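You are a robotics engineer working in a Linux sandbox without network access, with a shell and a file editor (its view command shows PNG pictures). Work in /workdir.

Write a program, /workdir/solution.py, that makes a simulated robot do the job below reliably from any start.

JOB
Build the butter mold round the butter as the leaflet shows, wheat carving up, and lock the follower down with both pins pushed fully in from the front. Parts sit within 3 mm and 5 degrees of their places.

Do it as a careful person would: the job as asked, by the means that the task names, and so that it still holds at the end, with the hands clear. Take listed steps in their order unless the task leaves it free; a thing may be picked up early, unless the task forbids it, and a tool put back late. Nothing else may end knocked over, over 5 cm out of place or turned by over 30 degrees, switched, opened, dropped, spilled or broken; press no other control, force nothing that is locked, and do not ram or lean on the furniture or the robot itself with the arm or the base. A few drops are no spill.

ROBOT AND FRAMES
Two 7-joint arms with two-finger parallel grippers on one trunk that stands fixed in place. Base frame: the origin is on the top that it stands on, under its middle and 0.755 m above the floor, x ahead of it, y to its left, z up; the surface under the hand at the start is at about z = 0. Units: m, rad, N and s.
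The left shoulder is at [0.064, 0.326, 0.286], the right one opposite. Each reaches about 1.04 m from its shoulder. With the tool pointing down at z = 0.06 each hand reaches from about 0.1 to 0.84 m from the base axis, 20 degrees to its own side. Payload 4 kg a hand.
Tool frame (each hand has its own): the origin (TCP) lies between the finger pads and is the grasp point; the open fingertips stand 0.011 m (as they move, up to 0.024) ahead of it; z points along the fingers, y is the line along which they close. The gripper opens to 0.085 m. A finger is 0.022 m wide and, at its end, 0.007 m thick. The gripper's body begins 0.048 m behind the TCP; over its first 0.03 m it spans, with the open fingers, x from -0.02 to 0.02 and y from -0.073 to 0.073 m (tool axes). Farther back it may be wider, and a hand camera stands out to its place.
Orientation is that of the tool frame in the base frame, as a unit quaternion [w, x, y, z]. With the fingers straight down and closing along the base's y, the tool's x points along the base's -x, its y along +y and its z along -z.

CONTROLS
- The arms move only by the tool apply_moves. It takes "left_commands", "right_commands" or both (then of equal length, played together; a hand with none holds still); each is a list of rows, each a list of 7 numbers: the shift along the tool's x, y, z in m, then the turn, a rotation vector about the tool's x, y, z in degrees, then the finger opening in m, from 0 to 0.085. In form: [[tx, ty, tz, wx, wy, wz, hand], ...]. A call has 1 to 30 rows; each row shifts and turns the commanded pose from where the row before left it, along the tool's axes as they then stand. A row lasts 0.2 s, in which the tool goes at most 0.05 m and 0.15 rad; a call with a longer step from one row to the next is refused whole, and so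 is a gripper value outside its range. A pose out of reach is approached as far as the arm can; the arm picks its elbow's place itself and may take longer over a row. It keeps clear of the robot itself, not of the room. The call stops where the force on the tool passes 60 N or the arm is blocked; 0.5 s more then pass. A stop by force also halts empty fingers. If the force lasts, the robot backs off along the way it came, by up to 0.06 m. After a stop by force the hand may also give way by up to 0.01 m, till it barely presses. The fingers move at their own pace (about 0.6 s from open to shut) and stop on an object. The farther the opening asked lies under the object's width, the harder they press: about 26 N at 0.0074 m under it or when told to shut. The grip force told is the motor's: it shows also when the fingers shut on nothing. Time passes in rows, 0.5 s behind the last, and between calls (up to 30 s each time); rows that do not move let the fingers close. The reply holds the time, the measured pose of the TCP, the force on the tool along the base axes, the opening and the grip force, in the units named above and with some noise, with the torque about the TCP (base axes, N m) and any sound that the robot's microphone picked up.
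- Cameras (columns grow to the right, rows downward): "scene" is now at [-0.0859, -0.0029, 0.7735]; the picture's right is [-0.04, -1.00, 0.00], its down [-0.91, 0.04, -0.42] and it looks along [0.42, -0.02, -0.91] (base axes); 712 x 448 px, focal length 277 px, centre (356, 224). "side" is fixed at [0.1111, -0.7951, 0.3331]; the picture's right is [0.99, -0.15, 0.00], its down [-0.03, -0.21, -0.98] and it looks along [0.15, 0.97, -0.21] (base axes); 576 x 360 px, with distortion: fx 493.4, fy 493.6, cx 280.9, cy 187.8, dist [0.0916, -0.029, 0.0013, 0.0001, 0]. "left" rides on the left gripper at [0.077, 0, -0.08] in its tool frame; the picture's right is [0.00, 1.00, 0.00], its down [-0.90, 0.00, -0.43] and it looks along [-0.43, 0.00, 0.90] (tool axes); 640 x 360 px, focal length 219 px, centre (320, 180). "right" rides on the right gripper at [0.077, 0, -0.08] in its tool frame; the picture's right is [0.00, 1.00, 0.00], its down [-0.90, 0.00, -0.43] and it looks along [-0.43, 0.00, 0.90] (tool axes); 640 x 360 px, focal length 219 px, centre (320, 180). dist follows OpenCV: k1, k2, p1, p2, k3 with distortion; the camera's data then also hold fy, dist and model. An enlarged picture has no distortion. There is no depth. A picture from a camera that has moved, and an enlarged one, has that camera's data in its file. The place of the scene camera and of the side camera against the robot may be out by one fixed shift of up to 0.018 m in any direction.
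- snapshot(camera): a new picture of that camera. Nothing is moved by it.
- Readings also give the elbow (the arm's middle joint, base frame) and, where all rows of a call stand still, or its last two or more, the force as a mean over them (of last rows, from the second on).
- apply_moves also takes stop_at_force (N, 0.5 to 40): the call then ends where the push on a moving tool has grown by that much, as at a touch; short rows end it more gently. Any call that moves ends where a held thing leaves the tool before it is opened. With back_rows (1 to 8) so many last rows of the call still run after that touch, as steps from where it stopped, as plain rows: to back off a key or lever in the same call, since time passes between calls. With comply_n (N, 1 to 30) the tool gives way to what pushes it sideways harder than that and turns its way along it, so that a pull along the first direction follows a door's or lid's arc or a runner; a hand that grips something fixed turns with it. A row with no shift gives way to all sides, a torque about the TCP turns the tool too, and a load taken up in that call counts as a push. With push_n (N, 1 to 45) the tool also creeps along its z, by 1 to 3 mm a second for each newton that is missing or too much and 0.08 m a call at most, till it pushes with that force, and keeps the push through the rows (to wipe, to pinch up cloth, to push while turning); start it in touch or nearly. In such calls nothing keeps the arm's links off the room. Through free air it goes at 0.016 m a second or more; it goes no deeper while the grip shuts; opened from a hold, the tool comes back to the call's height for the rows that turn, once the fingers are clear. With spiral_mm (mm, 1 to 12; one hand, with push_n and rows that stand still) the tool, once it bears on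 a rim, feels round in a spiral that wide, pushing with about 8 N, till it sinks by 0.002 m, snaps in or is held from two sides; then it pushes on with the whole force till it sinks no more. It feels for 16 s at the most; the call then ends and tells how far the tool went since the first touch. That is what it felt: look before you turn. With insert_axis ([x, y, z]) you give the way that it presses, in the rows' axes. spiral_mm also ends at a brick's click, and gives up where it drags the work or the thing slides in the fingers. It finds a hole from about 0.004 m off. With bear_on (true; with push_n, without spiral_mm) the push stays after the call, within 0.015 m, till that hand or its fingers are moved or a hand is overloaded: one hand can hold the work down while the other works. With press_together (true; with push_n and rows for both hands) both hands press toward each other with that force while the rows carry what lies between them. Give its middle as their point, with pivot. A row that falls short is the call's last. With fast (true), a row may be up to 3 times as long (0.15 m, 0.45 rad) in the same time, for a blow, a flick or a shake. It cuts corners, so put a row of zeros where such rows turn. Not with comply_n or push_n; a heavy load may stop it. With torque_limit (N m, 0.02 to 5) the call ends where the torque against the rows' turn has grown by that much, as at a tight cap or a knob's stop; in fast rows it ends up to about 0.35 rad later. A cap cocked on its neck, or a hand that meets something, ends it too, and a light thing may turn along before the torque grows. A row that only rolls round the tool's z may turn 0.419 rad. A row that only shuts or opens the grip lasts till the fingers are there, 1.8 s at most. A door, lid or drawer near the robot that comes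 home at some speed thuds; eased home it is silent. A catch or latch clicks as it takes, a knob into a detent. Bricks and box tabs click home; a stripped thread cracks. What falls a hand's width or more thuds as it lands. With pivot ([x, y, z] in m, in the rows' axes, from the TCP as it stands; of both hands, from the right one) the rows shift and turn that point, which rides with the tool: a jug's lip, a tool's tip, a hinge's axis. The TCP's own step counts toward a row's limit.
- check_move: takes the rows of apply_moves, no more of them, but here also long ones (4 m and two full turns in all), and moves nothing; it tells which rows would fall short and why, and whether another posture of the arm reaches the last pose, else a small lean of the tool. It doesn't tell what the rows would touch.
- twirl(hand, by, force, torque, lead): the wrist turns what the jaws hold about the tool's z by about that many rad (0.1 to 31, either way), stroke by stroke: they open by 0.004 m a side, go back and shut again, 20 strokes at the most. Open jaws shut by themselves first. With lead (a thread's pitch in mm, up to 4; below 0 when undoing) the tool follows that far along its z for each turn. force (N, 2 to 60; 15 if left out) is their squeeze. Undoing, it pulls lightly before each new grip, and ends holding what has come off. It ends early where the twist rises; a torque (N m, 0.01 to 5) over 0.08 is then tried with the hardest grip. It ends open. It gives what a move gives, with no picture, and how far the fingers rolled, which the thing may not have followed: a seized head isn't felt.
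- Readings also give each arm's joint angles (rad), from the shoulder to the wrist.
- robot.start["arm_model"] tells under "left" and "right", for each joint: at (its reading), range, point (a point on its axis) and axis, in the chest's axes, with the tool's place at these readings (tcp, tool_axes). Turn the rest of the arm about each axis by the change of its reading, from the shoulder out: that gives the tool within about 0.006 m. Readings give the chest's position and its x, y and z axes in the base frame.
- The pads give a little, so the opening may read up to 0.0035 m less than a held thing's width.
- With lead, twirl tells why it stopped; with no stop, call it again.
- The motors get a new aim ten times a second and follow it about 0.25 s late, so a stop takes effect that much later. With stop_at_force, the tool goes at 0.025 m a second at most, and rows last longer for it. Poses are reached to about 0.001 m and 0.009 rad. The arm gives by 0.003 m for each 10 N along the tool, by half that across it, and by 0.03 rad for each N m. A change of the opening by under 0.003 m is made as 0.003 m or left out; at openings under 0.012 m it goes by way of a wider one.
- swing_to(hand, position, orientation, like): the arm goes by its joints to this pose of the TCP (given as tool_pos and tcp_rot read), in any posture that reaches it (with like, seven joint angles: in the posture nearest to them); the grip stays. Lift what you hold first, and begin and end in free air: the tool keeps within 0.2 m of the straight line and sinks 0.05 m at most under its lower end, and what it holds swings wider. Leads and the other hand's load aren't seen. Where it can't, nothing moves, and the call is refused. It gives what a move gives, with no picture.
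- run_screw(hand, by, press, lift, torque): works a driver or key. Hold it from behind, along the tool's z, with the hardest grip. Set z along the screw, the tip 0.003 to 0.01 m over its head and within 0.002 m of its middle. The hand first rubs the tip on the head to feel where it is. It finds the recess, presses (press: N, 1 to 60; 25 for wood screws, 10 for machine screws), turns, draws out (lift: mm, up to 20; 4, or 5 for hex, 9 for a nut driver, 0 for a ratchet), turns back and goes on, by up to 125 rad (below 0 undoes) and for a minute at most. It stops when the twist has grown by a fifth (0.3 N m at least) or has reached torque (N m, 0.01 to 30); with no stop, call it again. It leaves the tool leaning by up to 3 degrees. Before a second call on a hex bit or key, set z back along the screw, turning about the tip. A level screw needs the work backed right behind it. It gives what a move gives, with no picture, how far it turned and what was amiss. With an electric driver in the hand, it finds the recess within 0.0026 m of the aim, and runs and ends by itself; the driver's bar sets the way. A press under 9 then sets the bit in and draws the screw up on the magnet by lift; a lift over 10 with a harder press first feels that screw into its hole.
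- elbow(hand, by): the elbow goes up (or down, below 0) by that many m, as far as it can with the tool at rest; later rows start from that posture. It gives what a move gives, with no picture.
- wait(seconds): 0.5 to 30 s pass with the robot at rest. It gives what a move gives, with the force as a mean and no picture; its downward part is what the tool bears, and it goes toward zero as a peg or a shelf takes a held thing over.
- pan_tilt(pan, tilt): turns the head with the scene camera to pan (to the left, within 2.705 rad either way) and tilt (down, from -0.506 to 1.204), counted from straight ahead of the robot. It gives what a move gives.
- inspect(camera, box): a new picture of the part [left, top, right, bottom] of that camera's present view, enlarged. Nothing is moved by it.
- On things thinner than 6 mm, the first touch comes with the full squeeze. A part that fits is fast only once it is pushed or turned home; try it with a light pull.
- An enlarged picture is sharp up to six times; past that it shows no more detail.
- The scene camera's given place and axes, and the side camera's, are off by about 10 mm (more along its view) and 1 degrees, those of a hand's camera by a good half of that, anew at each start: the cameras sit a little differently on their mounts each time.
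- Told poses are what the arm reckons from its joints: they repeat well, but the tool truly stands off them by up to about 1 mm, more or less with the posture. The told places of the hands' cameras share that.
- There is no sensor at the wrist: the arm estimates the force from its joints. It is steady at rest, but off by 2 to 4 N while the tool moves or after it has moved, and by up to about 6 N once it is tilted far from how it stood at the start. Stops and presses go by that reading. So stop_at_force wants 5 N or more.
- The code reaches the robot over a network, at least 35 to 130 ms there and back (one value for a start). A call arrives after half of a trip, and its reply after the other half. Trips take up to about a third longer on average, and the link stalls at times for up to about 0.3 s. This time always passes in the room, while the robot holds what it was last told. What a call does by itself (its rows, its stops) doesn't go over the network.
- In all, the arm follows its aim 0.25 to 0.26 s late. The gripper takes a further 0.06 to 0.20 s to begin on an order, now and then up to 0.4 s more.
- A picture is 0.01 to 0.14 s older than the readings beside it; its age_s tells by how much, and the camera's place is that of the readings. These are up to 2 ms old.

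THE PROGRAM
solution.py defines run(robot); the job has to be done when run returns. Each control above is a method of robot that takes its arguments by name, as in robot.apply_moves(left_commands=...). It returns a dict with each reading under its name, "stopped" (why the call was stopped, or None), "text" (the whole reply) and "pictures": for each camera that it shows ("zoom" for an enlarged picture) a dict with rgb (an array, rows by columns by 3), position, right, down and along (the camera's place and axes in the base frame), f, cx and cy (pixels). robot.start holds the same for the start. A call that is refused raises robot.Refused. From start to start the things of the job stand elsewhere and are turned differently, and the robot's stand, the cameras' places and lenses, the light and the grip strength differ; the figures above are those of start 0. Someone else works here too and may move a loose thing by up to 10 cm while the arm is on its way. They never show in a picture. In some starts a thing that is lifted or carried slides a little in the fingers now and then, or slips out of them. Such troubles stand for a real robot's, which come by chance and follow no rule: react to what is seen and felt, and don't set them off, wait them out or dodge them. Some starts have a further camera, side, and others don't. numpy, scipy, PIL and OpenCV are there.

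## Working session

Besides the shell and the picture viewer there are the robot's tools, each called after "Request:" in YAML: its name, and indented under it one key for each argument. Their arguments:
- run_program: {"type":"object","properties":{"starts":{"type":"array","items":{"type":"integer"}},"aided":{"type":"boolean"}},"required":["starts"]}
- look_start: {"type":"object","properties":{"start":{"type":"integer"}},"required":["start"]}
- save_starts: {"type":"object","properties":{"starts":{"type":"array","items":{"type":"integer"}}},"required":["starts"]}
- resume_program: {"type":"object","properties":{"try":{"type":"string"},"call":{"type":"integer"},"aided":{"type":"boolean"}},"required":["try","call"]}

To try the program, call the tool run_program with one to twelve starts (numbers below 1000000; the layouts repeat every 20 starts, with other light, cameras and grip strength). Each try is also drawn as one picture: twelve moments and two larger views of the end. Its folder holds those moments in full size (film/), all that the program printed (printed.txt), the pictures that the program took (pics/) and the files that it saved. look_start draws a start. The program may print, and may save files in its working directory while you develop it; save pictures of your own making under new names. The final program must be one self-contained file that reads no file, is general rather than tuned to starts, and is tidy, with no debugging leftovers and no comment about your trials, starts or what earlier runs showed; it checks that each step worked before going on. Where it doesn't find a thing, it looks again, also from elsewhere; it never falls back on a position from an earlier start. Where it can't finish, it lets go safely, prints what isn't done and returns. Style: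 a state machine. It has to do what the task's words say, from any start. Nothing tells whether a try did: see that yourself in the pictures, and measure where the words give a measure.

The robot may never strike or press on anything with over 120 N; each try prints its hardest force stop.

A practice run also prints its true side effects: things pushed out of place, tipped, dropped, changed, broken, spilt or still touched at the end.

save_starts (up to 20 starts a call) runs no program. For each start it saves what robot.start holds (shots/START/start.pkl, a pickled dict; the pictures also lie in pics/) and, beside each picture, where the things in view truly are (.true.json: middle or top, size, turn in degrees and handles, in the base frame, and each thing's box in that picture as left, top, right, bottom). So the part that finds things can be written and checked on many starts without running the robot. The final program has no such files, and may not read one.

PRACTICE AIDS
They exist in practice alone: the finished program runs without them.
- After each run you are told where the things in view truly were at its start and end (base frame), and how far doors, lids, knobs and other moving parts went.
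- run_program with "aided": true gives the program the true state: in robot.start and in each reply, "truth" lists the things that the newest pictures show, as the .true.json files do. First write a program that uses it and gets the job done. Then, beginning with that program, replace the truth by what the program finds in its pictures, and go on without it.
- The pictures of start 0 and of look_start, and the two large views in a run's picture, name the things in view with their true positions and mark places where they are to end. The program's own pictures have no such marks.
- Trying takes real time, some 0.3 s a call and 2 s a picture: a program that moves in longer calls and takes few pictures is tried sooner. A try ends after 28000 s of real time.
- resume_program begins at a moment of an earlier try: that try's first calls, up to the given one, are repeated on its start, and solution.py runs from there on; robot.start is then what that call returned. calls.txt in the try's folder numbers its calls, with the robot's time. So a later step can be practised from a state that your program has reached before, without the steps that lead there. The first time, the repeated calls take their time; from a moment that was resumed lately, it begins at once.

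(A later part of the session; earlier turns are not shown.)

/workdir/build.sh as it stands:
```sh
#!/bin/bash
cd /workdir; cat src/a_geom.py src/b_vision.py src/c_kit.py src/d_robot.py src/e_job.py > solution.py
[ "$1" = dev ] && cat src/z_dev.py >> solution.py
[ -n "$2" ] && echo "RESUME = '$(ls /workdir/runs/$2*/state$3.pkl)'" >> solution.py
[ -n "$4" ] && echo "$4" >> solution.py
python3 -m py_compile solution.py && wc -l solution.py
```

View /workdir/runs/054_start739/film.png

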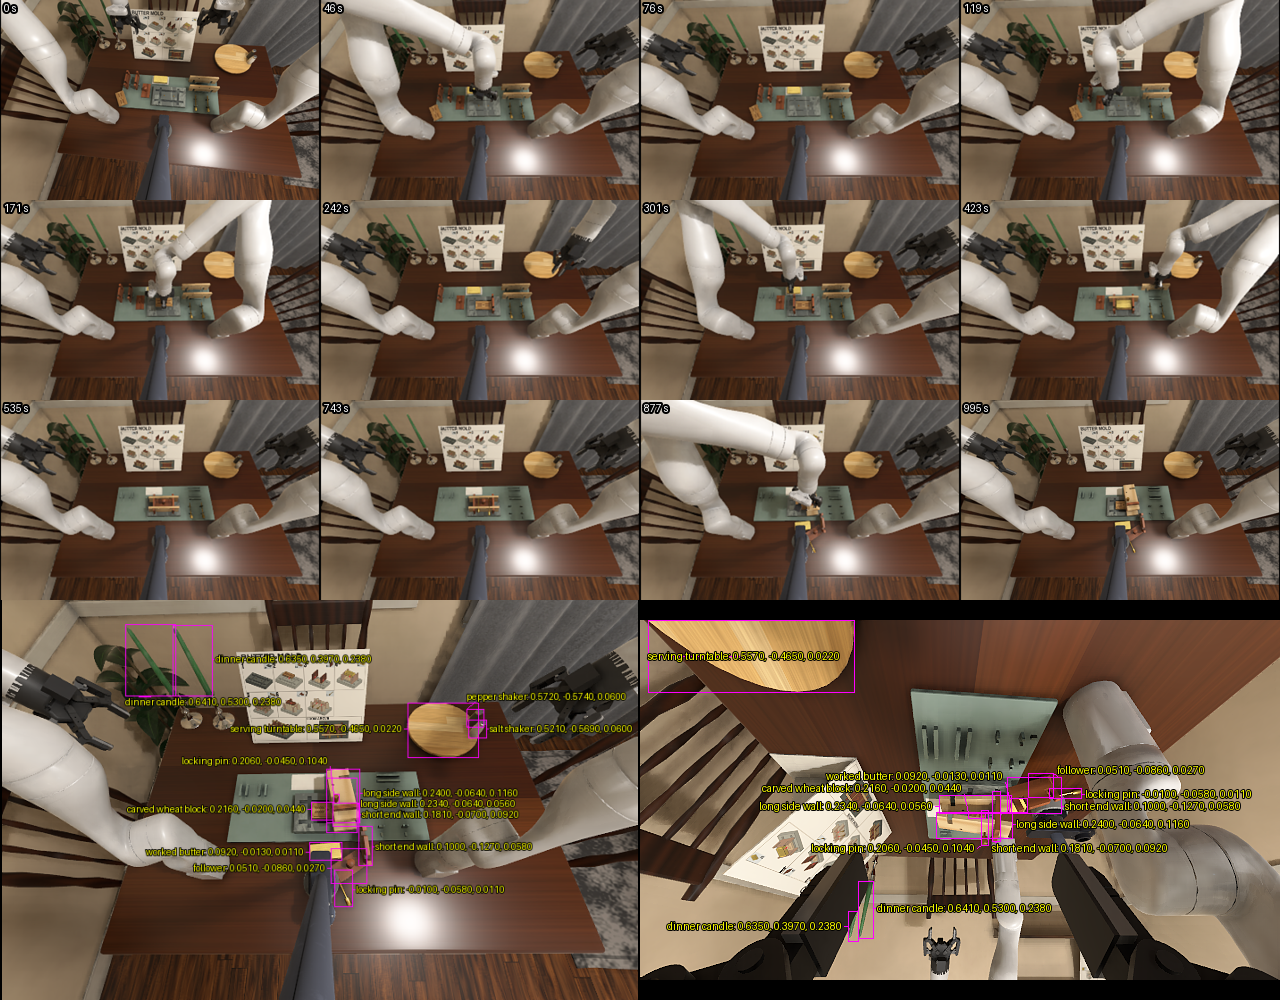

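```bash
cd /workdir && ls runs/054_start739 runs/054_start739/film && ls runs/054_start739/pics | wc -l && sed -n 330,470p runs/054_start739/calls.txt | cut -c1-200
```

```text
runs/054_start739:
calls.txt
film
film.png
pics
printed.txt
solution.py

runs/054_start739/film:
00_0s.png
01_46s.png
02_76s.png
03_119s.png
04_171s.png
05_242s.png
06_301s.png
07_423s.png
08_535s.png
09_743s.png
10_877s.png
11_995s.png
408
330 614.6 s apply_moves
331 616.8 s apply_moves
332 616.9 s inspect
333 617.4 s check_move
334 617.5 s check_move
335 622.6 s apply_moves
336 622.8 s inspect
337 628.9 s apply_moves
338 633.2 s apply_moves
339 633.3 s inspect
340 639.8 s apply_moves
341 640.5 s apply_moves
342 641.5 s apply_moves
343 642.9 s apply_moves
344 643.4 s check_move
345 643.4 s check_move
346 643.5 s check_move
347 649.3 s apply_moves
348 649.3 s inspect
349 655.3 s apply_moves
350 658.9 s apply_moves
351 659.0 s inspect
352 661.4 s apply_moves
353 661.5 s snapshot
354 662.5 s apply_moves
355 663.6 s apply_moves
356 668.0 s apply_moves
357 668.1 s check_move
358 670.2 s apply_moves
359 670.3 s snapshot
360 674.0 s inspect
361 674.1 s inspect
362 677.8 s apply_moves
363 677.9 s snapshot
364 681.7 s inspect
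365 681.8 s inspect
366 686.6 s apply_moves
367 686.7 s snapshot
368 690.7 s inspect
369 690.8 s inspect
370 697.5 s apply_moves
371 698.5 s apply_moves
372 699.8 s apply_moves
373 701.2 s apply_moves
374 701.3 s check_move
375 705.2 s apply_moves
376 705.3 s snapshot
377 705.7 s inspect
378 705.7 s inspect
379 707.2 s check_move
380 710.5 s apply_moves
381 712.1 s apply_moves
382 714.6 s apply_moves
383 716.3 s apply_moves
384 717.5 s apply_moves
385 717.6 s check_move
386 720.9 s apply_moves
387 721.0 s snapshot
388 721.3 s inspect
389 721.4 s inspect
390 722.7 s check_move
391 728.2 s apply_moves
392 728.3 s snapshot
393 728.6 s inspect
394 728.7 s inspect
395 730.0 s check_move
396 733.4 s apply_moves
397 733.5 s snapshot
398 733.8 s inspect
399 733.9 s inspect
400 739.3 s apply_moves
401 740.5 s apply_moves
402 742.6 s apply_moves
403 742.7 s check_move
404 749.3 s apply_moves
405 752.4 s apply_moves
406 752.5 s snapshot
407 752.6 s check_move
408 756.2 s apply_moves
409 756.2 s snapshot
410 756.3 s check_move
411 759.7 s apply_moves
412 759.7 s snapshot
413 759.8 s check_move
414 763.0 s apply_moves
415 763.0 s snapshot
416 787.6 s apply_moves
417 787.6 s inspect
418 788.4 s inspect
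419 789.7 s check_move
420 794.3 s apply_moves
421 794.4 s inspect
422 795.8 s apply_moves
423 799.3 s apply_moves
424 799.4 s snapshot
425 801.7 s apply_moves
426 801.8 s snapshot
427 802.8 s apply_moves
428 804.0 s apply_moves
429 807.0 s apply_moves
430 807.9 s apply_moves
431 808.0 s check_move
432 810.2 s apply_moves
433 810.2 s snapshot
434 813.8 s inspect
435 813.9 s inspect
436 816.2 s apply_moves
437 816.2 s snapshot
438 819.7 s inspect
439 819.8 s inspect
440 822.6 s apply_moves
441 823.5 s apply_moves
442 823.7 s snapshot
443 827.4 s inspect
444 827.5 s inspect
445 831.7 s apply_moves
446 832.9 s apply_moves
447 833.8 s apply_moves
448 833.9 s snapshot
449 837.7 s inspect
450 837.8 s inspect
451 839.5 s apply_moves
452 839.6 s snapshot
453 843.2 s inspect
454 843.3 s inspect
455 845.0 s apply_moves
456 845.1 s snapshot
457 848.5 s inspect
458 848.6 s inspect
459 850.3 s apply_moves
460 854.2 s apply_moves
461 855.3 s apply_moves
462 857.3 s apply_moves
463 862.0 s apply_moves
464 862.7 s apply_moves
465 863.7 s apply_moves
466 865.1 s apply_moves
467 867.2 s apply_moves
468 867.3 s check_move
469 873.9 s apply_moves
470 877.1 s apply_moves
```

```bash
cd /workdir && ls runs/054_start739/pics | grep png | tail -90 | tr '\n' ' '
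```

```text
326_zoom.png 329_zoom.png 331_left.png 337_left.png 338_zoom.png 339_zoom.png 342_left.png 343_zoom.png 344_zoom.png 346_left.png 347_zoom.png 348_zoom.png 355_left.png 356_zoom.png 357_zoom.png 367_left.png 368_zoom.png 369_zoom.png 373_zoom.png 377_zoom.png 381_zoom.png 390_zoom.png 393_zoom.png 395_left.png 402_left.png 403_zoom.png 404_zoom.png 406_left.png 407_zoom.png 408_zoom.png 410_left.png 411_zoom.png 412_zoom.png 420_left.png 421_zoom.png 422_zoom.png 431_left.png 432_zoom.png 433_zoom.png 436_left.png 437_zoom.png 438_zoom.png 441_left.png 442_zoom.png 443_zoom.png 451_left.png 454_left.png 457_left.png 460_left.png 463_zoom.png 464_zoom.png 467_zoom.png 470_left.png 472_left.png 479_left.png 480_zoom.png 481_zoom.png 483_left.png 484_zoom.png 485_zoom.png 488_left.png 489_zoom.png 490_zoom.png 495_left.png 496_zoom.png 497_zoom.png 499_left.png 500_zoom.png 501_zoom.png 503_left.png 504_zoom.png 505_zoom.png 519_left.png 522_left.png 525_left.png 528_left.png 532_zoom.png 537_left.png 538_zoom.png 539_zoom.png 543_left.png 544_zoom.png 545_zoom.png 548_left.png 549_zoom.png 550_zoom.png 555_left.png 558_left.png 561_left.png 565_left.png 
```

```bash
cd /workdir && cat > sheet.py <<'E'
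import sys, cv2, numpy as np, glob
run, out, names = sys.argv[1], sys.argv[2], sys.argv[3:]
tiles = []
for n in names:
    f = glob.glob(f'runs/{run}/pics/{n}_*.png')[0]
    im = cv2.resize(cv2.imread(f), (640, 380)); cv2.putText(im, f.split('/')[-1], (5, 20), 0, 0.6, (0, 255, 255), 2); tiles.append(im)
while len(tiles) % 3: tiles.append(np.zeros_like(tiles[0]))
cv2.imwrite(out, np.vstack([np.hstack(tiles[i:i + 3]) for i in range(0, len(tiles), 3)]))
E
python3 sheet.py 054_start739 s1.png 402 403 404 410 411 412 420 421 422 431 432 433 && python3 sheet.py 054_start739 s2.png 436 441 451 454 457 463 467 470 472 479 480 481
```

```text
(no output)
```

View /workdir/s1.png

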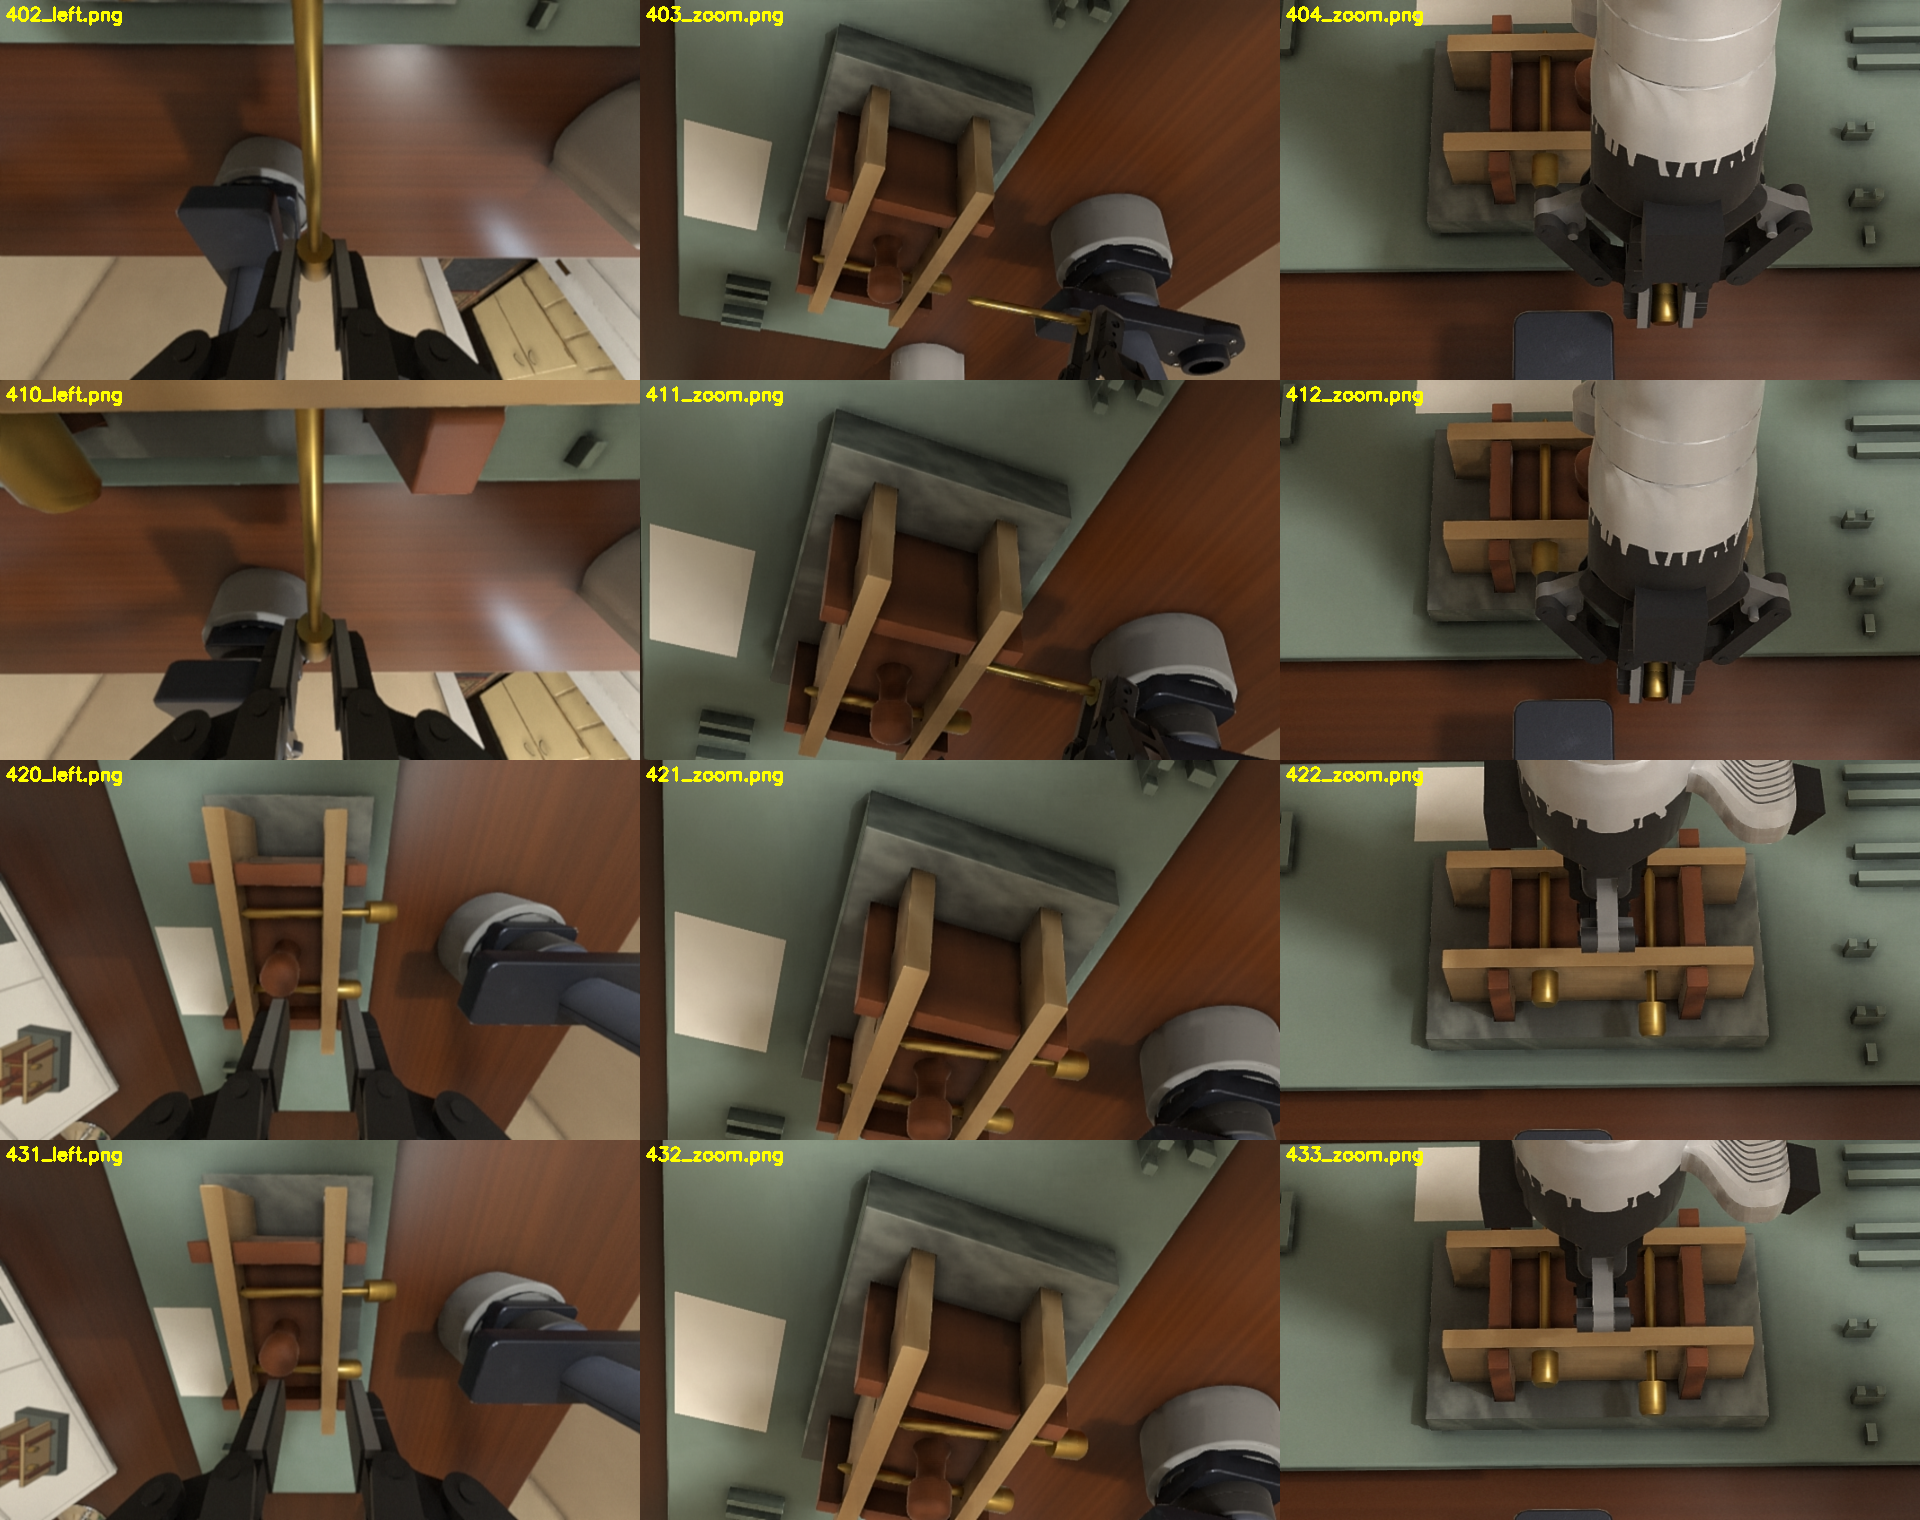

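View /workdir/s2.png

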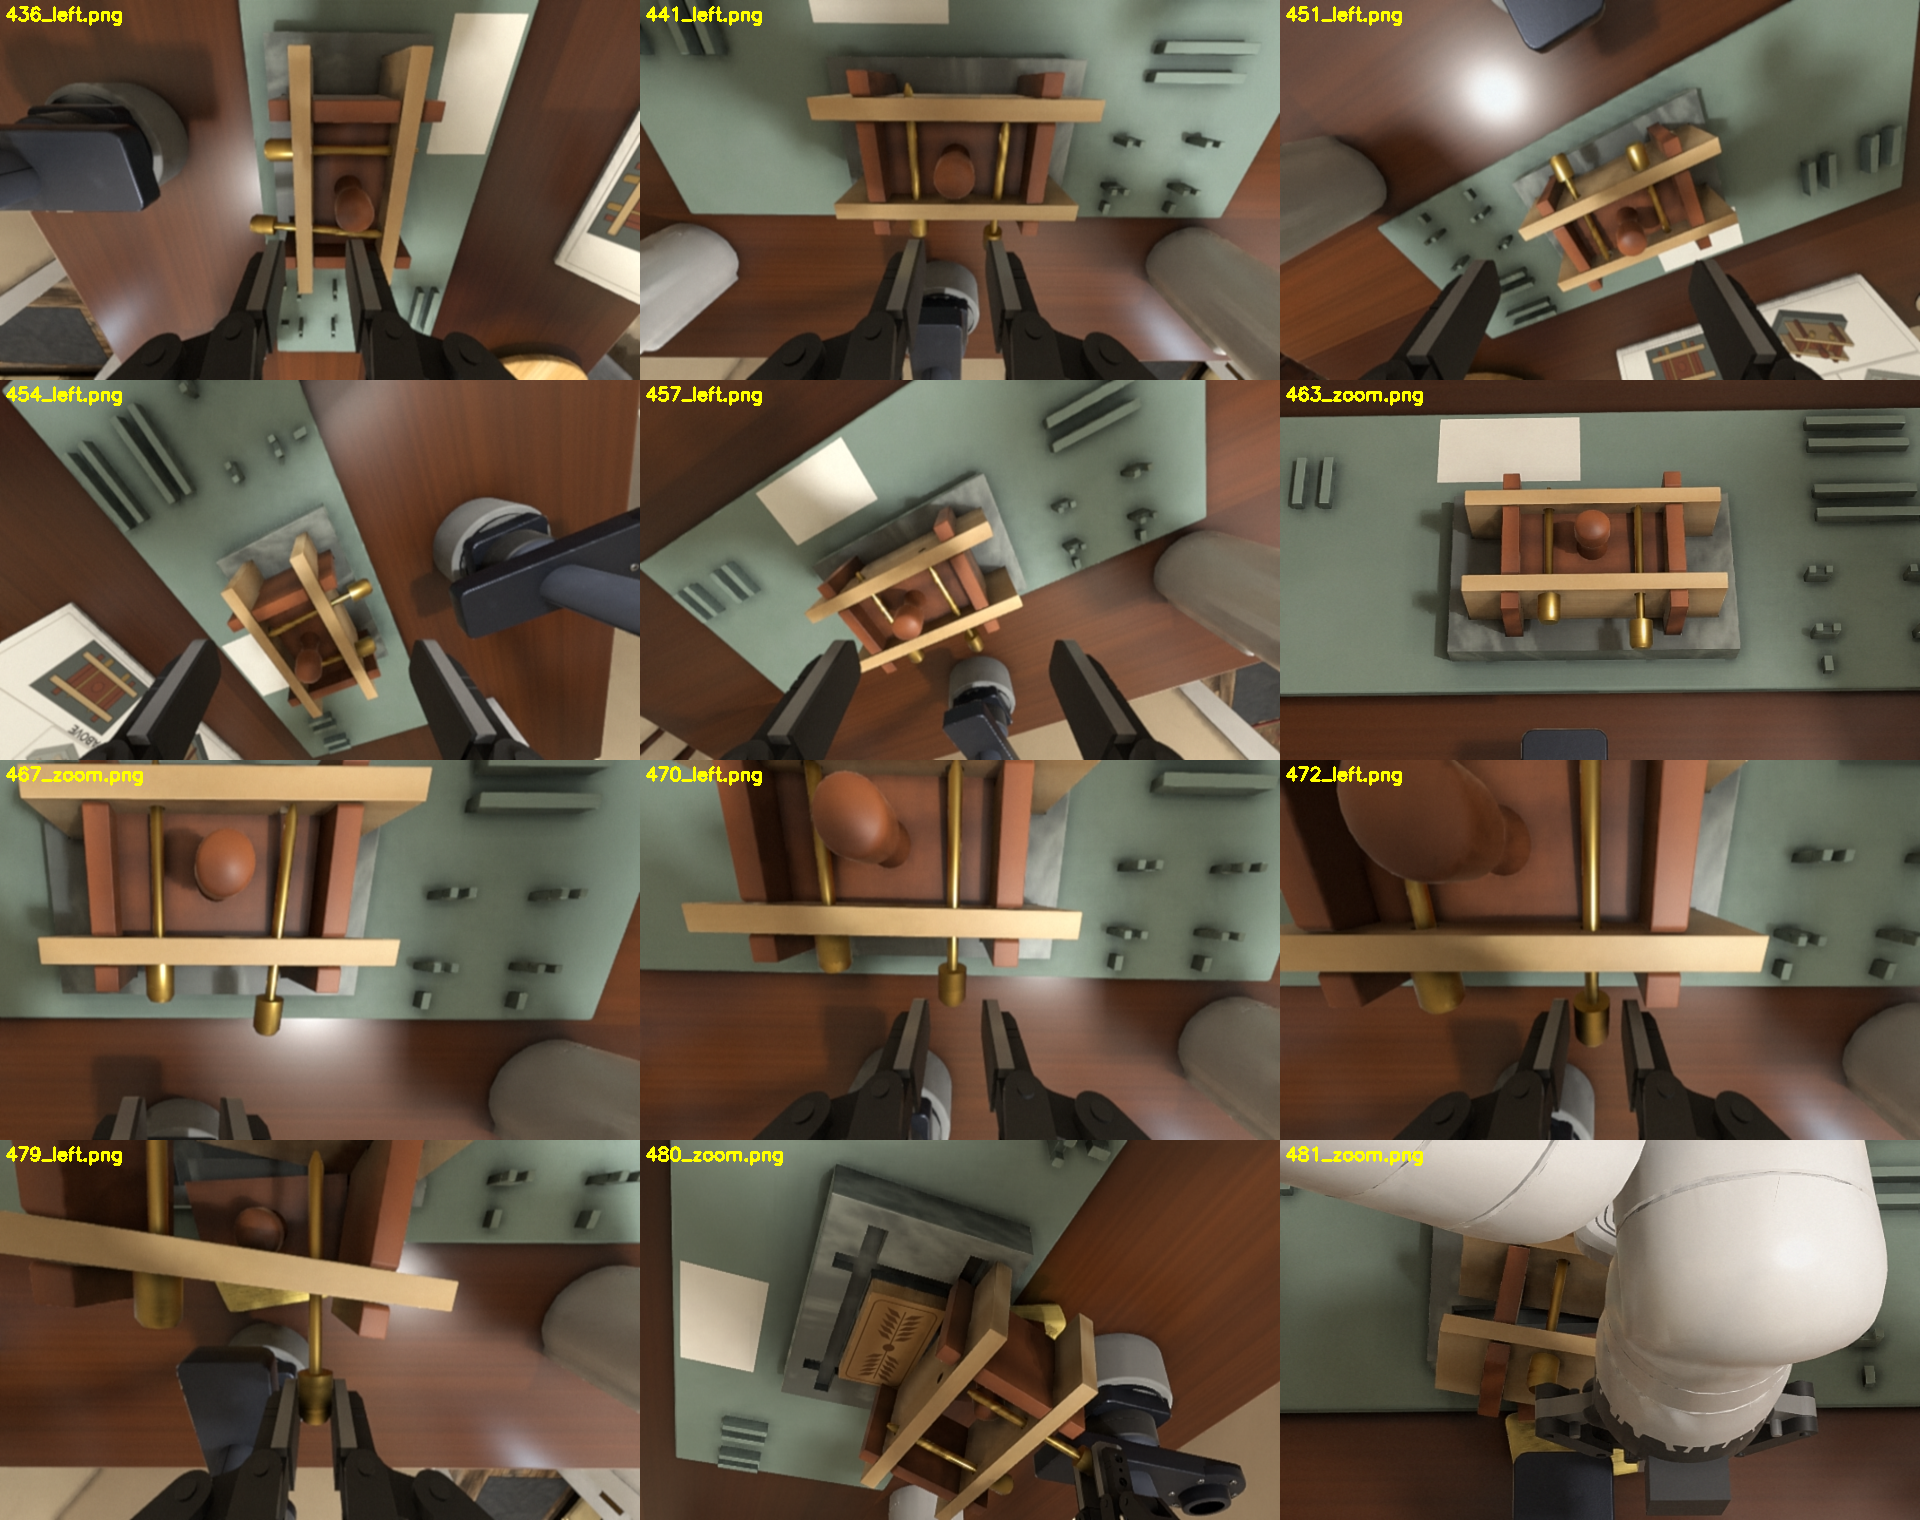

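```bash
cd /workdir && cp solution.py solution_v7_clean.py && ./build.sh dev && cat lg.sh lg2.sh lg3.sh t6.py
```

```text
1967 solution.py
#!/bin/bash
# condensed log
grep -v "measure_mold mold 0.[789]\|^plan_grasp\|^let_go\|^check #\|^take #\|^insert #\|apply_moves stopped: stopped in row [0-9]* (.* hand): the force on the tool changed" $(ls -d /workdir/runs/$1 2>/dev/null || ls -d /workdir/runs/$1*)/log.txt | sed 's/(true yaw/(/; s/  */ /g; s/\[ /[/g; s/ \]/]/g' | cut -c1-${2:-150}
#!/bin/bash
/workdir/lg.sh $1 ${3:-125} | sed -n "/$2/,\$p" | grep -v "still_there\|^find_part\|search pin 0.22\|search wheat\|close_in\|check: \|move .* True\|search.*\[\]" | sed 's/\] \[[-0-9., ]*$/]/; s/ real=[0-9]*//; s/ t=[0-9.]*//'
#!/bin/bash
# insertions only
cat $(ls -d /workdir/runs/$1*)/log.txt | awk '/^find_part/{print $1,$5,$6,$7} /^insert/{p=1} /^find_part/{p=0} p' | grep -v "measure_mold\|stopped\|check: \|^insert\|^let_go\|^check #\|search" | sed 's/(true yaw/(/; s/  */ /g; s/\[ /[/g; s/ \]/]/g; s/ real=[0-9]*//' | cut -c1-${2:-120}
import pickle,glob,json,sys,time
for f in ('a_geom','b_vision','c_kit','d_robot','e_job'): exec(compile(open(f'/workdir/src/{f}.py').read(),f,'exec'))
from mont import mont
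np.set_printoptions(precision=2,suppress=True,linewidth=200)
K6=np.array([1e3,1e3,1e3,57.296,57.296,57.296])
KINDS={k.name:k for k in (SLAB,BLOCK,SHORT,LONG,BUTTER,FOLLOWER,PIN)}
def unpack(d):
    rgb=cv2.imdecode(d['png'],1); P=d['pose']
    v=View(dict(rgb=rgb,position=P[:3,3],right=P[:3,0],down=P[:3,1],along=P[:3,2],f=d['f'],cx=d['centre'][0]+.5,cy=d['centre'][1]+.5),covers=d['covers'],grey=d['grey']); v.raw=rgb
    return v
def load(run,n):
    d=pickle.load(open(glob.glob(f'/workdir/runs/{run}*/fit{n}.pkl')[0],'rb')); d['views']=[unpack(v) for v in d['views']]; d['kind']=KINDS[d['kind']]; return d
def draw(view,items,k=1,gain=1.2,solids=(),crop=None):
    im=cv2.resize(np.clip(view.raw[...,::-1].astype(float)*gain,0,255).astype(np.uint8),None,fx=k,fy=k,interpolation=cv2.INTER_CUBIC)
    for i,(shape,T) in enumerate(items):
        P,_,_=view.outline(shape,T,solids)
        for u in view.project(apply(T,P)): cv2.circle(im,tuple(np.round((u+0.5)*k-0.5).astype(int).tolist()),1 if k>1 else 0,[(0,255,0),(255,0,255),(255,255,0)][i%3],-1)
    return im
def ptxt(pose):
    e = Rotation.from_matrix(pose[:3, :3]).as_euler('ZYX', degrees=True)
    return f'{pose[:3, 3] * 1000} {e}'
def show(run,ns,name,k=1):
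    ims=[]
    for n in ns:
        d=load(run,n)
        for v in d['views']: ims.append(draw(v,[(d['kind'].shape,d['pose'])],k,solids=d['solids']))
    H=max(i.shape[0] for i in ims); W=max(i.shape[1] for i in ims); c=2 if len(ims)>1 else 1; r=(len(ims)+c-1)//c
    out=np.zeros((r*H,c*W,3),np.uint8)
    for i,im in enumerate(ims): out[i//c*H:i//c*H+im.shape[0],i%c*W:i%c*W+im.shape[1]]=im
    cv2.imwrite(f'/workdir/v/{name}.png',out)
```

Request:
run_program:
  starts: [739]
  aided: true

```text
start 739: the program ran to its end; ended at 767 s after 440 calls; force stops 0; side effects: none; picture: runs/055_start739/film.png
truly, at the start (base frame, m): carved wheat block middle [0.18, 0.289, 0.018], turned 28.0 degrees; short end wall middle [0.305, 0.265, 0.046], turned 0.0 degrees; long side wall middle [0.28, -0.235, 0.046], turned -90.0 degrees; locking pin middle [0.186, -0.19, 0.03], turned -90.0 degrees; short end wall middle [0.305, 0.2, 0.046], turned 0.0 degrees; long side wall middle [0.345, -0.235, 0.046], turned -90.0 degrees; locking pin middle [0.186, -0.265, 0.03], turned -90.0 degrees; worked butter middle [0.338, 0.045, 0.023], turned -90.0 degrees; follower middle [0.25, 0.135, 0.039], turned 0.0 degrees; dinner candle middle [0.635, 0.397, 0.238], turned 77.0 degrees; leaflet middle [0.615, 0.05, 0.133], turned -90.0 degrees; candlestick middle [0.635, 0.396, 0.07], turned -108.0 degrees; dinner candle middle [0.641, 0.53, 0.238], turned 102.0 degrees; candlestick middle [0.641, 0.529, 0.07], turned -82.0 degrees; butter making board middle [0.25, -0.02, 0.017], turned -90.0 degrees; soapstone slab middle [0.215, -0.02, 0.028], turned -90.0 degrees
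truly, at the end (base frame, m): carved wheat block middle [0.216, -0.02, 0.044], turned 90.0 degrees; short end wall middle [0.216, 0.037, 0.064], turned 0.0 degrees; long side wall middle [0.249, -0.021, 0.064], turned -90.0 degrees; locking pin middle [0.209, 0.011, 0.086], turned -91.0 degrees; short end wall middle [0.216, -0.077, 0.064], turned 0.0 degrees; long side wall middle [0.181, -0.021, 0.064], turned -90.0 degrees; locking pin middle [0.209, -0.052, 0.086], turned -90.0 degrees; worked butter middle [0.216, -0.02, 0.061], turned -90.0 degrees; follower middle [0.216, -0.02, 0.099], turned 90.0 degrees; dinner candle middle [0.635, 0.397, 0.238], turned 77.0 degrees; dinner candle middle [0.641, 0.53, 0.238], turned 102.0 degrees; salt shaker middle [0.521, -0.569, 0.06], turned -96.0 degrees; pepper shaker middle [0.572, -0.574, 0.06], turned -96.0 degrees; serving turntable middle [0.557, -0.465, 0.022], turned to -0.0 degrees (shut 0.0, open 360.0)
truly, parts that move: serving turntable turns from 0 (shut) to 360 (open) degrees: -0 at the start, -0 to -0 on the way, -0 at the end
The mold is built and both pins are in.
{'find_part': 9, 'approach': 10, 'carry': 9, 'dropped': 0, 'put_back': 0, 'push_pin': 2, 'hand_over': 0, 'survey': 0} 863
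```

```bash
cd /workdir && cat > solution.py <<'E'
def run(robot):
    print(robot.start['text'][:1500])
    r = robot.snapshot(camera='scene')
    r2 = robot.snapshot(camera='right')
    seen = set()
    for rr in (r, r2):
        t = rr['truth']; t = t['things'] if isinstance(t, dict) else t
        for u in t:
            if any(k in u['name'] for k in ('pin', 'wall', 'follower', 'slab', 'butter')):
                print({k: v for k, v in u.items() if k in ('name', 'centre', 'yaw', 'tilt')})
E
./lg2.sh 055_start739 "the left pin" 150 | head -70
```

```text
approach #328 ('left', -50, 0, 180, 0) 
 move left False off [1.3 0.7 -1.5] 0.3 [0.5, 1.6, -0.6] [1.091, 0.611, -0.487, 1.62, 0.321, 0.995, -1.682]
 [72] approach pin 0.79 [186.6 -192.2 29.6] [0.1 -1.6 0.] err [0.6 -2.2 -0.4] ( -90.0 tilt 90)
 search pin 0.03 [(0.78, 187, -192, 30), (0.56, 183, -195, 18), (0.56, 183, -195, 18), (0.5, 199, -198, 6)]
 [73] approach pin 0.76 [0.79, 0.74] [186.6 -191.9 29.9] [-0.1 -1.7 0.] err [0.6 -1.9 -0.1] ( -90.0 tilt 90)
 [74] take pin 0.79 [185.8 -191.7 29.7] [-0.3 -1.8 0.] err [-0.2 -1.7 -0.3] ( -90.0 tilt 90)
carry #337 (0.016, 22.8)
 [76] measure_hold pin 0.77 [0.75, 0.79] [114.8 9.6 131.5] [0.5 0.2 -0.1] err [0.8 -1.4 -0.5] ( -89.0 tilt 91)
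 [78] measure_hold pin 0.75 [0.74, 0.75, 0.0] [116.1 7.8 87.] [0. -0.1 -0.1] err [0.1 -2.2 0.] ( -90.0 tilt 90)
 [80] measure_hold pin 0.72 [0.71, 0.73, 0.0] [134. 8.2 87.3] [-0.1 0. -0.1] err [1. -1.8 0.3] ( -90.0 tilt 90)
 [82] check pin 0.70 [0.62, 0.7, 0.7] [198.3 8.3 87.3] [0. -1.5 0.1] err [1.3 -1.7 1.3] ( -90.0 tilt 89)
push_pin #361 
 move left False off [-3.3 -0.2 0.5] 0.3 [-2.2, 1.7, -2.4] 
 [84] check pin 0.67 [0.69, 0.74, 0.52] [211. 7.8 87.3] [-0.2 -0.1 0.2] err [2. -2.2 1.3] ( -90.0 tilt 90)
approach #378 ('left', -50, 0, 180, 2) 
 [85] approach pin 0.77 [186.4 -267.5 29.4] [0.5 -1.3 0.] err [0.4 -2.5 -0.6] ( -90.0 tilt 90)
 search pin 0.03 [(0.77, 187, -267, 30), (0.55, 183, -275, 18), (0.53, 183, -275, 18), (0.5, 189, -275, 18)]
 [86] approach pin 0.82 [0.76, 0.88] [186.6 -266.5 30.7] [0.8 -1.9 -0.] err [0.6 -1.5 0.7] ( -90.0 tilt 90)
approach #388 ('left', -50, 20, 180, 0) 
 [87] approach pin 0.89 [186. -267.3 29.5] [1.2 -3.3 0.] err [0. -2.3 -0.5] ( -90.0 tilt 90)
 search pin 0.03 [(0.67, 200, -267, 30), (0.59, 180, -271, 18), (0.57, 182, -267, 30), (0.55, 182, -271, 18)]
 [88] approach pin 0.82 [0.79, 0.86] [187.4 -266.9 30.6] [0. -0.5 -0.] err [1.4 -1.9 0.6] ( -90.0 tilt 90)
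 [89] take pin 0.88 [187.8 -266.6 31.1] [0.1 -0.6 -0.] err [1.8 -1.6 1.1] ( -90.0 tilt 90)
carry #396 (0.016, 23.0)
 [90] measure_mold mold 0.00 [216.7 -22.4 39.4] [-0.1 -0.1 0.2] err [1.8 -2.4 1.4] ( -90.0 tilt 0)
 [91] measure_hold pin 0.75 [0.83, 0.81, 0.41] [115.3 -53.5 133.4] [0.1 -0.5 0.2] err [0.3 -1.5 0.4] ( -90.0 tilt 90)
 [93] measure_hold pin 0.82 [0.81, 0.84] [114.4 -52.9 86.7] [0.3 0.4 0.2] err [-1.6 -1.9 -1.3] ( -90.0 tilt 91)
 move left False off [-13.2 0.1 -0.3] 0.5 [-2.9, 1.3, -1.5] 
 [95] measure_hold pin 0.84 [0.82, 0.88] [117. -56.6 89.5] [-0.2 -1.1 -0.2] err [-1. -2.6 -0.5] ( -90.0 tilt 89)
 [96] measure_mold mold 0.56 [217.4 -22.6 39.8] [-0.1 -0. 0.2] err [2.4 -2.6 1.8] ( -90.0 tilt 0)
 [97] measure_hold pin 0.74 [0.79, 0.84, 0.44] [136.5 -54.8 89.1] [0.8 1.4 0.3] err [1.5 -1.8 1.1] ( -90.0 tilt 91)
 [99] check pin 0.60 [0.58, 0.63, 0.56] [193.3 -53.7 87.8] [1.1 -0.7 0.1] err [1.3 -1.7 1.8] ( -88.0 tilt 88)
push_pin #425 
 move left False off [-2.8 0.7 -1.] 0.2 [-2.6, 1.8, -1.3] 
 [101] check pin 0.68 [0.59, 0.87, 0.56] [210.9 -54.1 87.] [-0.3 -0.2 0.1] err [1.9 -2.1 1.] ( -90.0 tilt 90)
finish #436 
 [102] back_to_displaced end wall 0.82 [216.4 -79.3 31.4] [-0.3 0.2 -0.4] err [0.5 -2.1 1.4] ( 0.0 tilt 0)
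 [103] back_to_displaced end wall 0.87 [217.3 34.6 30.6] [179.9 0.2 0.5] err [1.2 -2.1 0.6] ( 0.0 tilt 0)
 [104] back_to_displaced side wall 0.99 [250.9 -22.7 31.7] [89.8 0.3 -0.5] err [1.6 -1.5 1.7] ( -90.0 tilt 0)
 [105] back_to_displaced side wall 0.97 [183.2 -22.4 30.9] [-90.2 -0.3 0.6] err [1.9 -1.2 0.9] ( -90.0 tilt 0)
 [106] back_to_displaced follower 0.70 [216.8 -21.4 73.3] [-90. -0.2 0.2] err [0.6 -1.4 1.3] ( 90.0 tilt 0)
 [107] back_to_displaced pin 0.61 [209.5 9.2 87.2] [-0.6 -0. 0.1] err [0.5 -1.8 1.2] ( -91.0 tilt 90)
 [108] back_to_displaced pin 0.62 [209.7 -54. 86.9] [-0.2 -0.3 0.1] err [0.7 -2. 0.9] ( -90.0 tilt 90)
scene [2.6 3.1 21.3 -0.2 -0.4 0.7] [0.1 9.9]
left [1.6 -4. 17.1 0.4 0.3 -0.1] [-2.1 8.1]
right [-0.2 -1.7 16.8 -0.7 0.1 -0.4] [0.2 9.5]
the wheat block [-0.5 0.4 0.2 0. 0.1 -0.1]
the right end wall [-0.1 0.3 0.1 -0.1 0.4 -0.4]
the left end wall [-0.9 0.4 -0.7 0.5 0.6 -0.1]
the butter [0.4 -1. 0.8 -0.1 1.3 0.6]
the back wall [-0.5 -0.2 0.7 -0.1 0.2 0.1]
the front wall [0.4 0.1 -0.3 0.6 0.1 0.1]
the follower [-0. -0.4 -0.2 -0.3 -0.4 0.1]
the left pin [0.6 -0.6 -1.2 -0. -0. -0.]
the right pin [0.5 -1. -1.3 0. -0.2 -0.2]
```

Request:
resume_program:
  try: "054_start739"
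  call: 370
  aided: true

```text
start 739: the program ran to its end; ended at 698 s after 2 calls; force stops 0; side effects: mold pin is still touched; picture: runs/056_start739/film.png
truly, at the start (base frame, m): carved wheat block middle [0.18, 0.289, 0.018], turned 28.0 degrees; short end wall middle [0.305, 0.265, 0.046], turned 0.0 degrees; long side wall middle [0.28, -0.235, 0.046], turned -90.0 degrees; locking pin middle [0.186, -0.19, 0.03], turned -90.0 degrees; short end wall middle [0.305, 0.2, 0.046], turned 0.0 degrees; long side wall middle [0.345, -0.235, 0.046], turned -90.0 degrees; locking pin middle [0.186, -0.265, 0.03], turned -90.0 degrees; worked butter middle [0.338, 0.045, 0.023], turned -90.0 degrees; follower middle [0.25, 0.135, 0.039], turned 0.0 degrees; dinner candle middle [0.635, 0.397, 0.238], turned 77.0 degrees; leaflet middle [0.615, 0.05, 0.133], turned -90.0 degrees; candlestick middle [0.635, 0.396, 0.07], turned -108.0 degrees; dinner candle middle [0.641, 0.53, 0.238], turned 102.0 degrees; candlestick middle [0.641, 0.529, 0.07], turned -82.0 degrees; butter making board middle [0.25, -0.02, 0.017], turned -90.0 degrees; soapstone slab middle [0.215, -0.02, 0.028], turned -90.0 degrees
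truly, at the end (base frame, m): carved wheat block middle [0.215, -0.02, 0.044], turned 90.0 degrees; short end wall middle [0.216, 0.037, 0.064], turned 0.0 degrees; long side wall middle [0.249, -0.021, 0.064], turned -90.0 degrees; locking pin middle [0.209, 0.01, 0.086], turned -90.0 degrees; short end wall middle [0.216, -0.077, 0.064], turned 0.0 degrees; long side wall middle [0.181, -0.021, 0.064], turned -90.0 degrees; locking pin middle [0.19, -0.052, 0.087], turned -91.0 degrees; worked butter middle [0.216, -0.022, 0.061], turned -90.0 degrees; follower middle [0.215, -0.02, 0.099], turned 90.0 degrees; soapstone slab middle [0.215, -0.02, 0.028], turned -90.0 degrees; butter making board middle [0.25, -0.02, 0.017], turned -90.0 degrees; serving turntable middle [0.557, -0.465, 0.022], turned to -0.0 degrees (shut 0.0, open 360.0)
truly, parts that move: serving turntable turns from 0 (shut) to 360 (open) degrees: -0 at the start, -0 to -0 on the way, -0 at the end
 697.5
left_tool_pos: [0.1501, -0.0527, 0.1051]
left_tcp_rot: [-0.003, 0.986, -0.01, -0.169]
left_force: [0.8, -0.4, -1.6]
left_ft_torque: [0.1, 0.03, -0.04]
left_width: 0.016
left_gripper_force: 22.9
left_joint angles: [0.672, 0.684, -0.649, 1.854, 0.101, 0.843, -1.281]
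left_elbow: [0.27, 0.1711, 0.6142]
right_tool_pos: [0.2694, -0.2519, 0.2903]
right_tcp_rot: [-0.155, 0.79, -0.552, -0.219]
right_force: [0.1, -2.6, 0.4]
right_ft_torque: [0.29, -0.17, 0.18]
right_width: 0.0852
right_gripper_force: 0.1
right_joint angles: [-1.136, 0.024, -0.867, 2.058, -0.424, 1.415, -0.812]
right_elbow: [0.0548, -0.3381, 0.7069]
left joints allow a turn about the tool's z of: [5.411, -2.793]
chest position: [0.0001, 0.0002, 0.2857]
chest axes: [[1.0, 0.0, 0.0], [0.0, 1.0, 0.0], [0.0, 0.0, 1.0]]
head pan, tilt: [0.0, 1.129]
{'name': 'short end wall', 'centre': [0.216, 0.037, 0.064], 'yaw': 0.0, 'tilt': 0}
{'name': 'long side wall', 'centre': [0.249, -0.021, 0.064], 'yaw': -90.0, 'tilt': 0}
{'name': 'locking pin', 'centre': [0.209, 0.01, 0.086], 'yaw': -90.0, 'tilt': 90}
{'name': 'short end wall', 'centre': [0.216, -0.077, 0.064], 'yaw': 0.0, 'tilt': 0}
{'name': 'long side wall', 'centre': [0.181, -0.021, 0.064], 'yaw': -90.0, 'tilt': 0}
{'name': 'locking pin', 'centre': [0.19, -0.052, 0.087], 'yaw': -91.0, 'tilt': 90}
{'name': 'worked butter', 'centre': [0.216, -0.022, 0.061], 'yaw': -90.0, 'tilt': 0}
{'name': 'follower', 'centre': [0.215, -0.02, 0.099], 'yaw': 90.0, 'tilt': 0}
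{'name': 'soapstone slab', 'centre': [0.215, -0.02, 0.028], 'yaw': -90.0, 'tilt': 0}
{'name': 'butter making board', 'centre': [0.25, -0.02, 0.017], 'yaw': -90.0, 'tilt': 0}
{'name': 'short end wall', 'centre': [0.216, 0.037, 0.064], 'yaw': 0.0, 'tilt': 0}
{'name': 'long side wall', 'centre': [0.249, -0.021, 0.064], 'yaw': -90.0, 'tilt': 0}
{'name': 'locking pin', 'centre': [0.209, 0.01, 0.086], 'yaw': -90.0, 'tilt': 90}
{'name': 'short end wall', 'centre': [0.216, -0.077, 0.064], 'yaw': 0.0, 'tilt': 0}
{'name': 'long side wall', 'centre': [0.181, -0.021, 0.064], 'yaw': -90.0, 'tilt': 0}
{'name': 'locking pin', 'centre': [0.19, -0.052, 0.087], 'yaw': -91.0, 'tilt': 90}
{'name': 'worked butter', 'centre': [0.216, -0.022, 0.061], 'yaw': -90.0, 'tilt': 0}
{'name': 'follower', 'centre': [0.215, -0.02, 0.099], 'yaw': 90.0, 'tilt': 0}
{'name': 'soapstone slab', 'centre': [0.215, -0.02, 0.028], 'yaw': -90.0, 'tilt': 0}
{'name': 'butter making board', 'centre': [0.25, -0.02, 0.017], 'yaw': -90.0, 'tilt': 0}
```

Request:
resume_program:
  try: "054_start739"
  call: 382
  aided: true

```text
start 739: the program ran to its end; ended at 715 s after 2 calls; force stops 0; side effects: mold pin is still touched; picture: runs/057_start739/film.png
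truly, at the start (base frame, m): carved wheat block middle [0.18, 0.289, 0.018], turned 28.0 degrees; short end wall middle [0.305, 0.265, 0.046], turned 0.0 degrees; long side wall middle [0.28, -0.235, 0.046], turned -90.0 degrees; locking pin middle [0.186, -0.19, 0.03], turned -90.0 degrees; short end wall middle [0.305, 0.2, 0.046], turned 0.0 degrees; long side wall middle [0.345, -0.235, 0.046], turned -90.0 degrees; locking pin middle [0.186, -0.265, 0.03], turned -90.0 degrees; worked butter middle [0.338, 0.045, 0.023], turned -90.0 degrees; follower middle [0.25, 0.135, 0.039], turned 0.0 degrees; dinner candle middle [0.635, 0.397, 0.238], turned 77.0 degrees; leaflet middle [0.615, 0.05, 0.133], turned -90.0 degrees; candlestick middle [0.635, 0.396, 0.07], turned -108.0 degrees; dinner candle middle [0.641, 0.53, 0.238], turned 102.0 degrees; candlestick middle [0.641, 0.529, 0.07], turned -82.0 degrees; butter making board middle [0.25, -0.02, 0.017], turned -90.0 degrees; soapstone slab middle [0.215, -0.02, 0.028], turned -90.0 degrees
truly, at the end (base frame, m): short end wall middle [0.216, 0.037, 0.064], turned 0.0 degrees; long side wall middle [0.25, -0.021, 0.064], turned -90.0 degrees; locking pin middle [0.21, 0.01, 0.086], turned -90.0 degrees; short end wall middle [0.216, -0.077, 0.064], turned 0.0 degrees; long side wall middle [0.182, -0.021, 0.064], turned -90.0 degrees; locking pin middle [0.19, -0.052, 0.088], turned -92.0 degrees; follower middle [0.216, -0.02, 0.099], turned 90.0 degrees; soapstone slab middle [0.215, -0.02, 0.028], turned -90.0 degrees; butter making board middle [0.25, -0.02, 0.017], turned -90.0 degrees; serving turntable middle [0.557, -0.465, 0.022], turned to -0.0 degrees (shut 0.0, open 360.0)
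truly, parts that move: serving turntable turns from 0 (shut) to 360 (open) degrees: -0 at the start, -0 to -0 on the way, -0 at the end
clock: 714.6
left_tool_pos: [0.1248, -0.053, 0.1047]
left_tcp_rot: [-0.001, 1.0, -0.002, 0.002]
left_force: [-3.8, 1.1, 0.1]
left_ft_torque: [-0.14, -0.35, 0.22]
left_width: 0.0
left_gripper_force: 13.2
left_joint angles: [1.033, 0.539, -0.515, 1.977, 0.396, 0.724, -1.784]
left_elbow: [0.175, 0.1501, 0.6482]
right_tool_pos: [0.2694, -0.2519, 0.2903]
right_tcp_rot: [-0.155, 0.79, -0.552, -0.219]
right_force: [0.1, -2.7, 0.3]
right_ft_torque: [0.32, -0.18, 0.14]
right_width: 0.0852
right_gripper_force: 0.1
right_joint angles: [-1.136, 0.024, -0.867, 2.058, -0.424, 1.415, -0.812]
right_elbow: [0.0548, -0.3381, 0.7069]
left joints allow a turn about the tool's z of: [5.76, -2.443]
chest position: [0.0001, 0.0002, 0.2857]
chest axes: [[1.0, 0.0, 0.0], [0.0, 1.0, 0.0], [0.0, 0.0, 1.0]]
head pan, tilt: [0.0, 1.129]
stopped in row 9 (left hand): the force on the tool changed by as much as was asked; the commanded pose now lies on the row's line, as far along as the tool got
{'name': 'short end wall', 'centre': [0.216, 0.037, 0.064], 'yaw': 0.0, 'tilt': 0}
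{'name': 'long side wall', 'centre': [0.25, -0.021, 0.064], 'yaw': -90.0, 'tilt': 1}
{'name': 'locking pin', 'centre': [0.21, 0.01, 0.086], 'yaw': -90.0, 'tilt': 90}
{'name': 'short end wall', 'centre': [0.216, -0.077, 0.064], 'yaw': 0.0, 'tilt': 0}
{'name': 'long side wall', 'centre': [0.182, -0.021, 0.064], 'yaw': -90.0, 'tilt': 0}
{'name': 'locking pin', 'centre': [0.19, -0.052, 0.088], 'yaw': -92.0, 'tilt': 83}
{'name': 'follower', 'centre': [0.216, -0.02, 0.099], 'yaw': 90.0, 'tilt': 0}
{'name': 'soapstone slab', 'centre': [0.215, -0.02, 0.028], 'yaw': -90.0, 'tilt': 0}
{'name': 'butter making board', 'centre': [0.25, -0.02, 0.017], 'yaw': -90.0, 'tilt': 0}
{'name': 'short end wall', 'centre': [0.216, 0.037, 0.064], 'yaw': 0.0, 'tilt': 0}
{'name': 'long side wall', 'centre': [0.25, -0.021, 0.064], 'yaw': -90.0, 'tilt': 1}
{'name': 'locking pin', 'centre': [0.21, 0.01, 0.086], 'yaw': -90.0, 'tilt': 90}
{'name': 'short end wall', 'centre': [0.216, -0.077, 0.064], 'yaw': 0.0, 'tilt': 0}
{'name': 'long side wall', 'centre': [0.182, -0.021, 0.064], 'yaw': -90.0, 'tilt': 0}
{'name': 'locking pin', 'centre': [0.19, -0.052, 0.088], 'yaw': -92.0, 'tilt': 83}
{'name': 'follower', 'centre': [0.216, -0.02, 0.099], 'yaw': 90.0, 'tilt': 0}
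{'name': 'soapstone slab', 'centre': [0.215, -0.02, 0.028], 'yaw': -90.0, 'tilt': 0}
{'name': 'butter making board', 'centre': [0.25, -0.02, 0.017], 'yaw': -90.0, 'tilt': 0}
```

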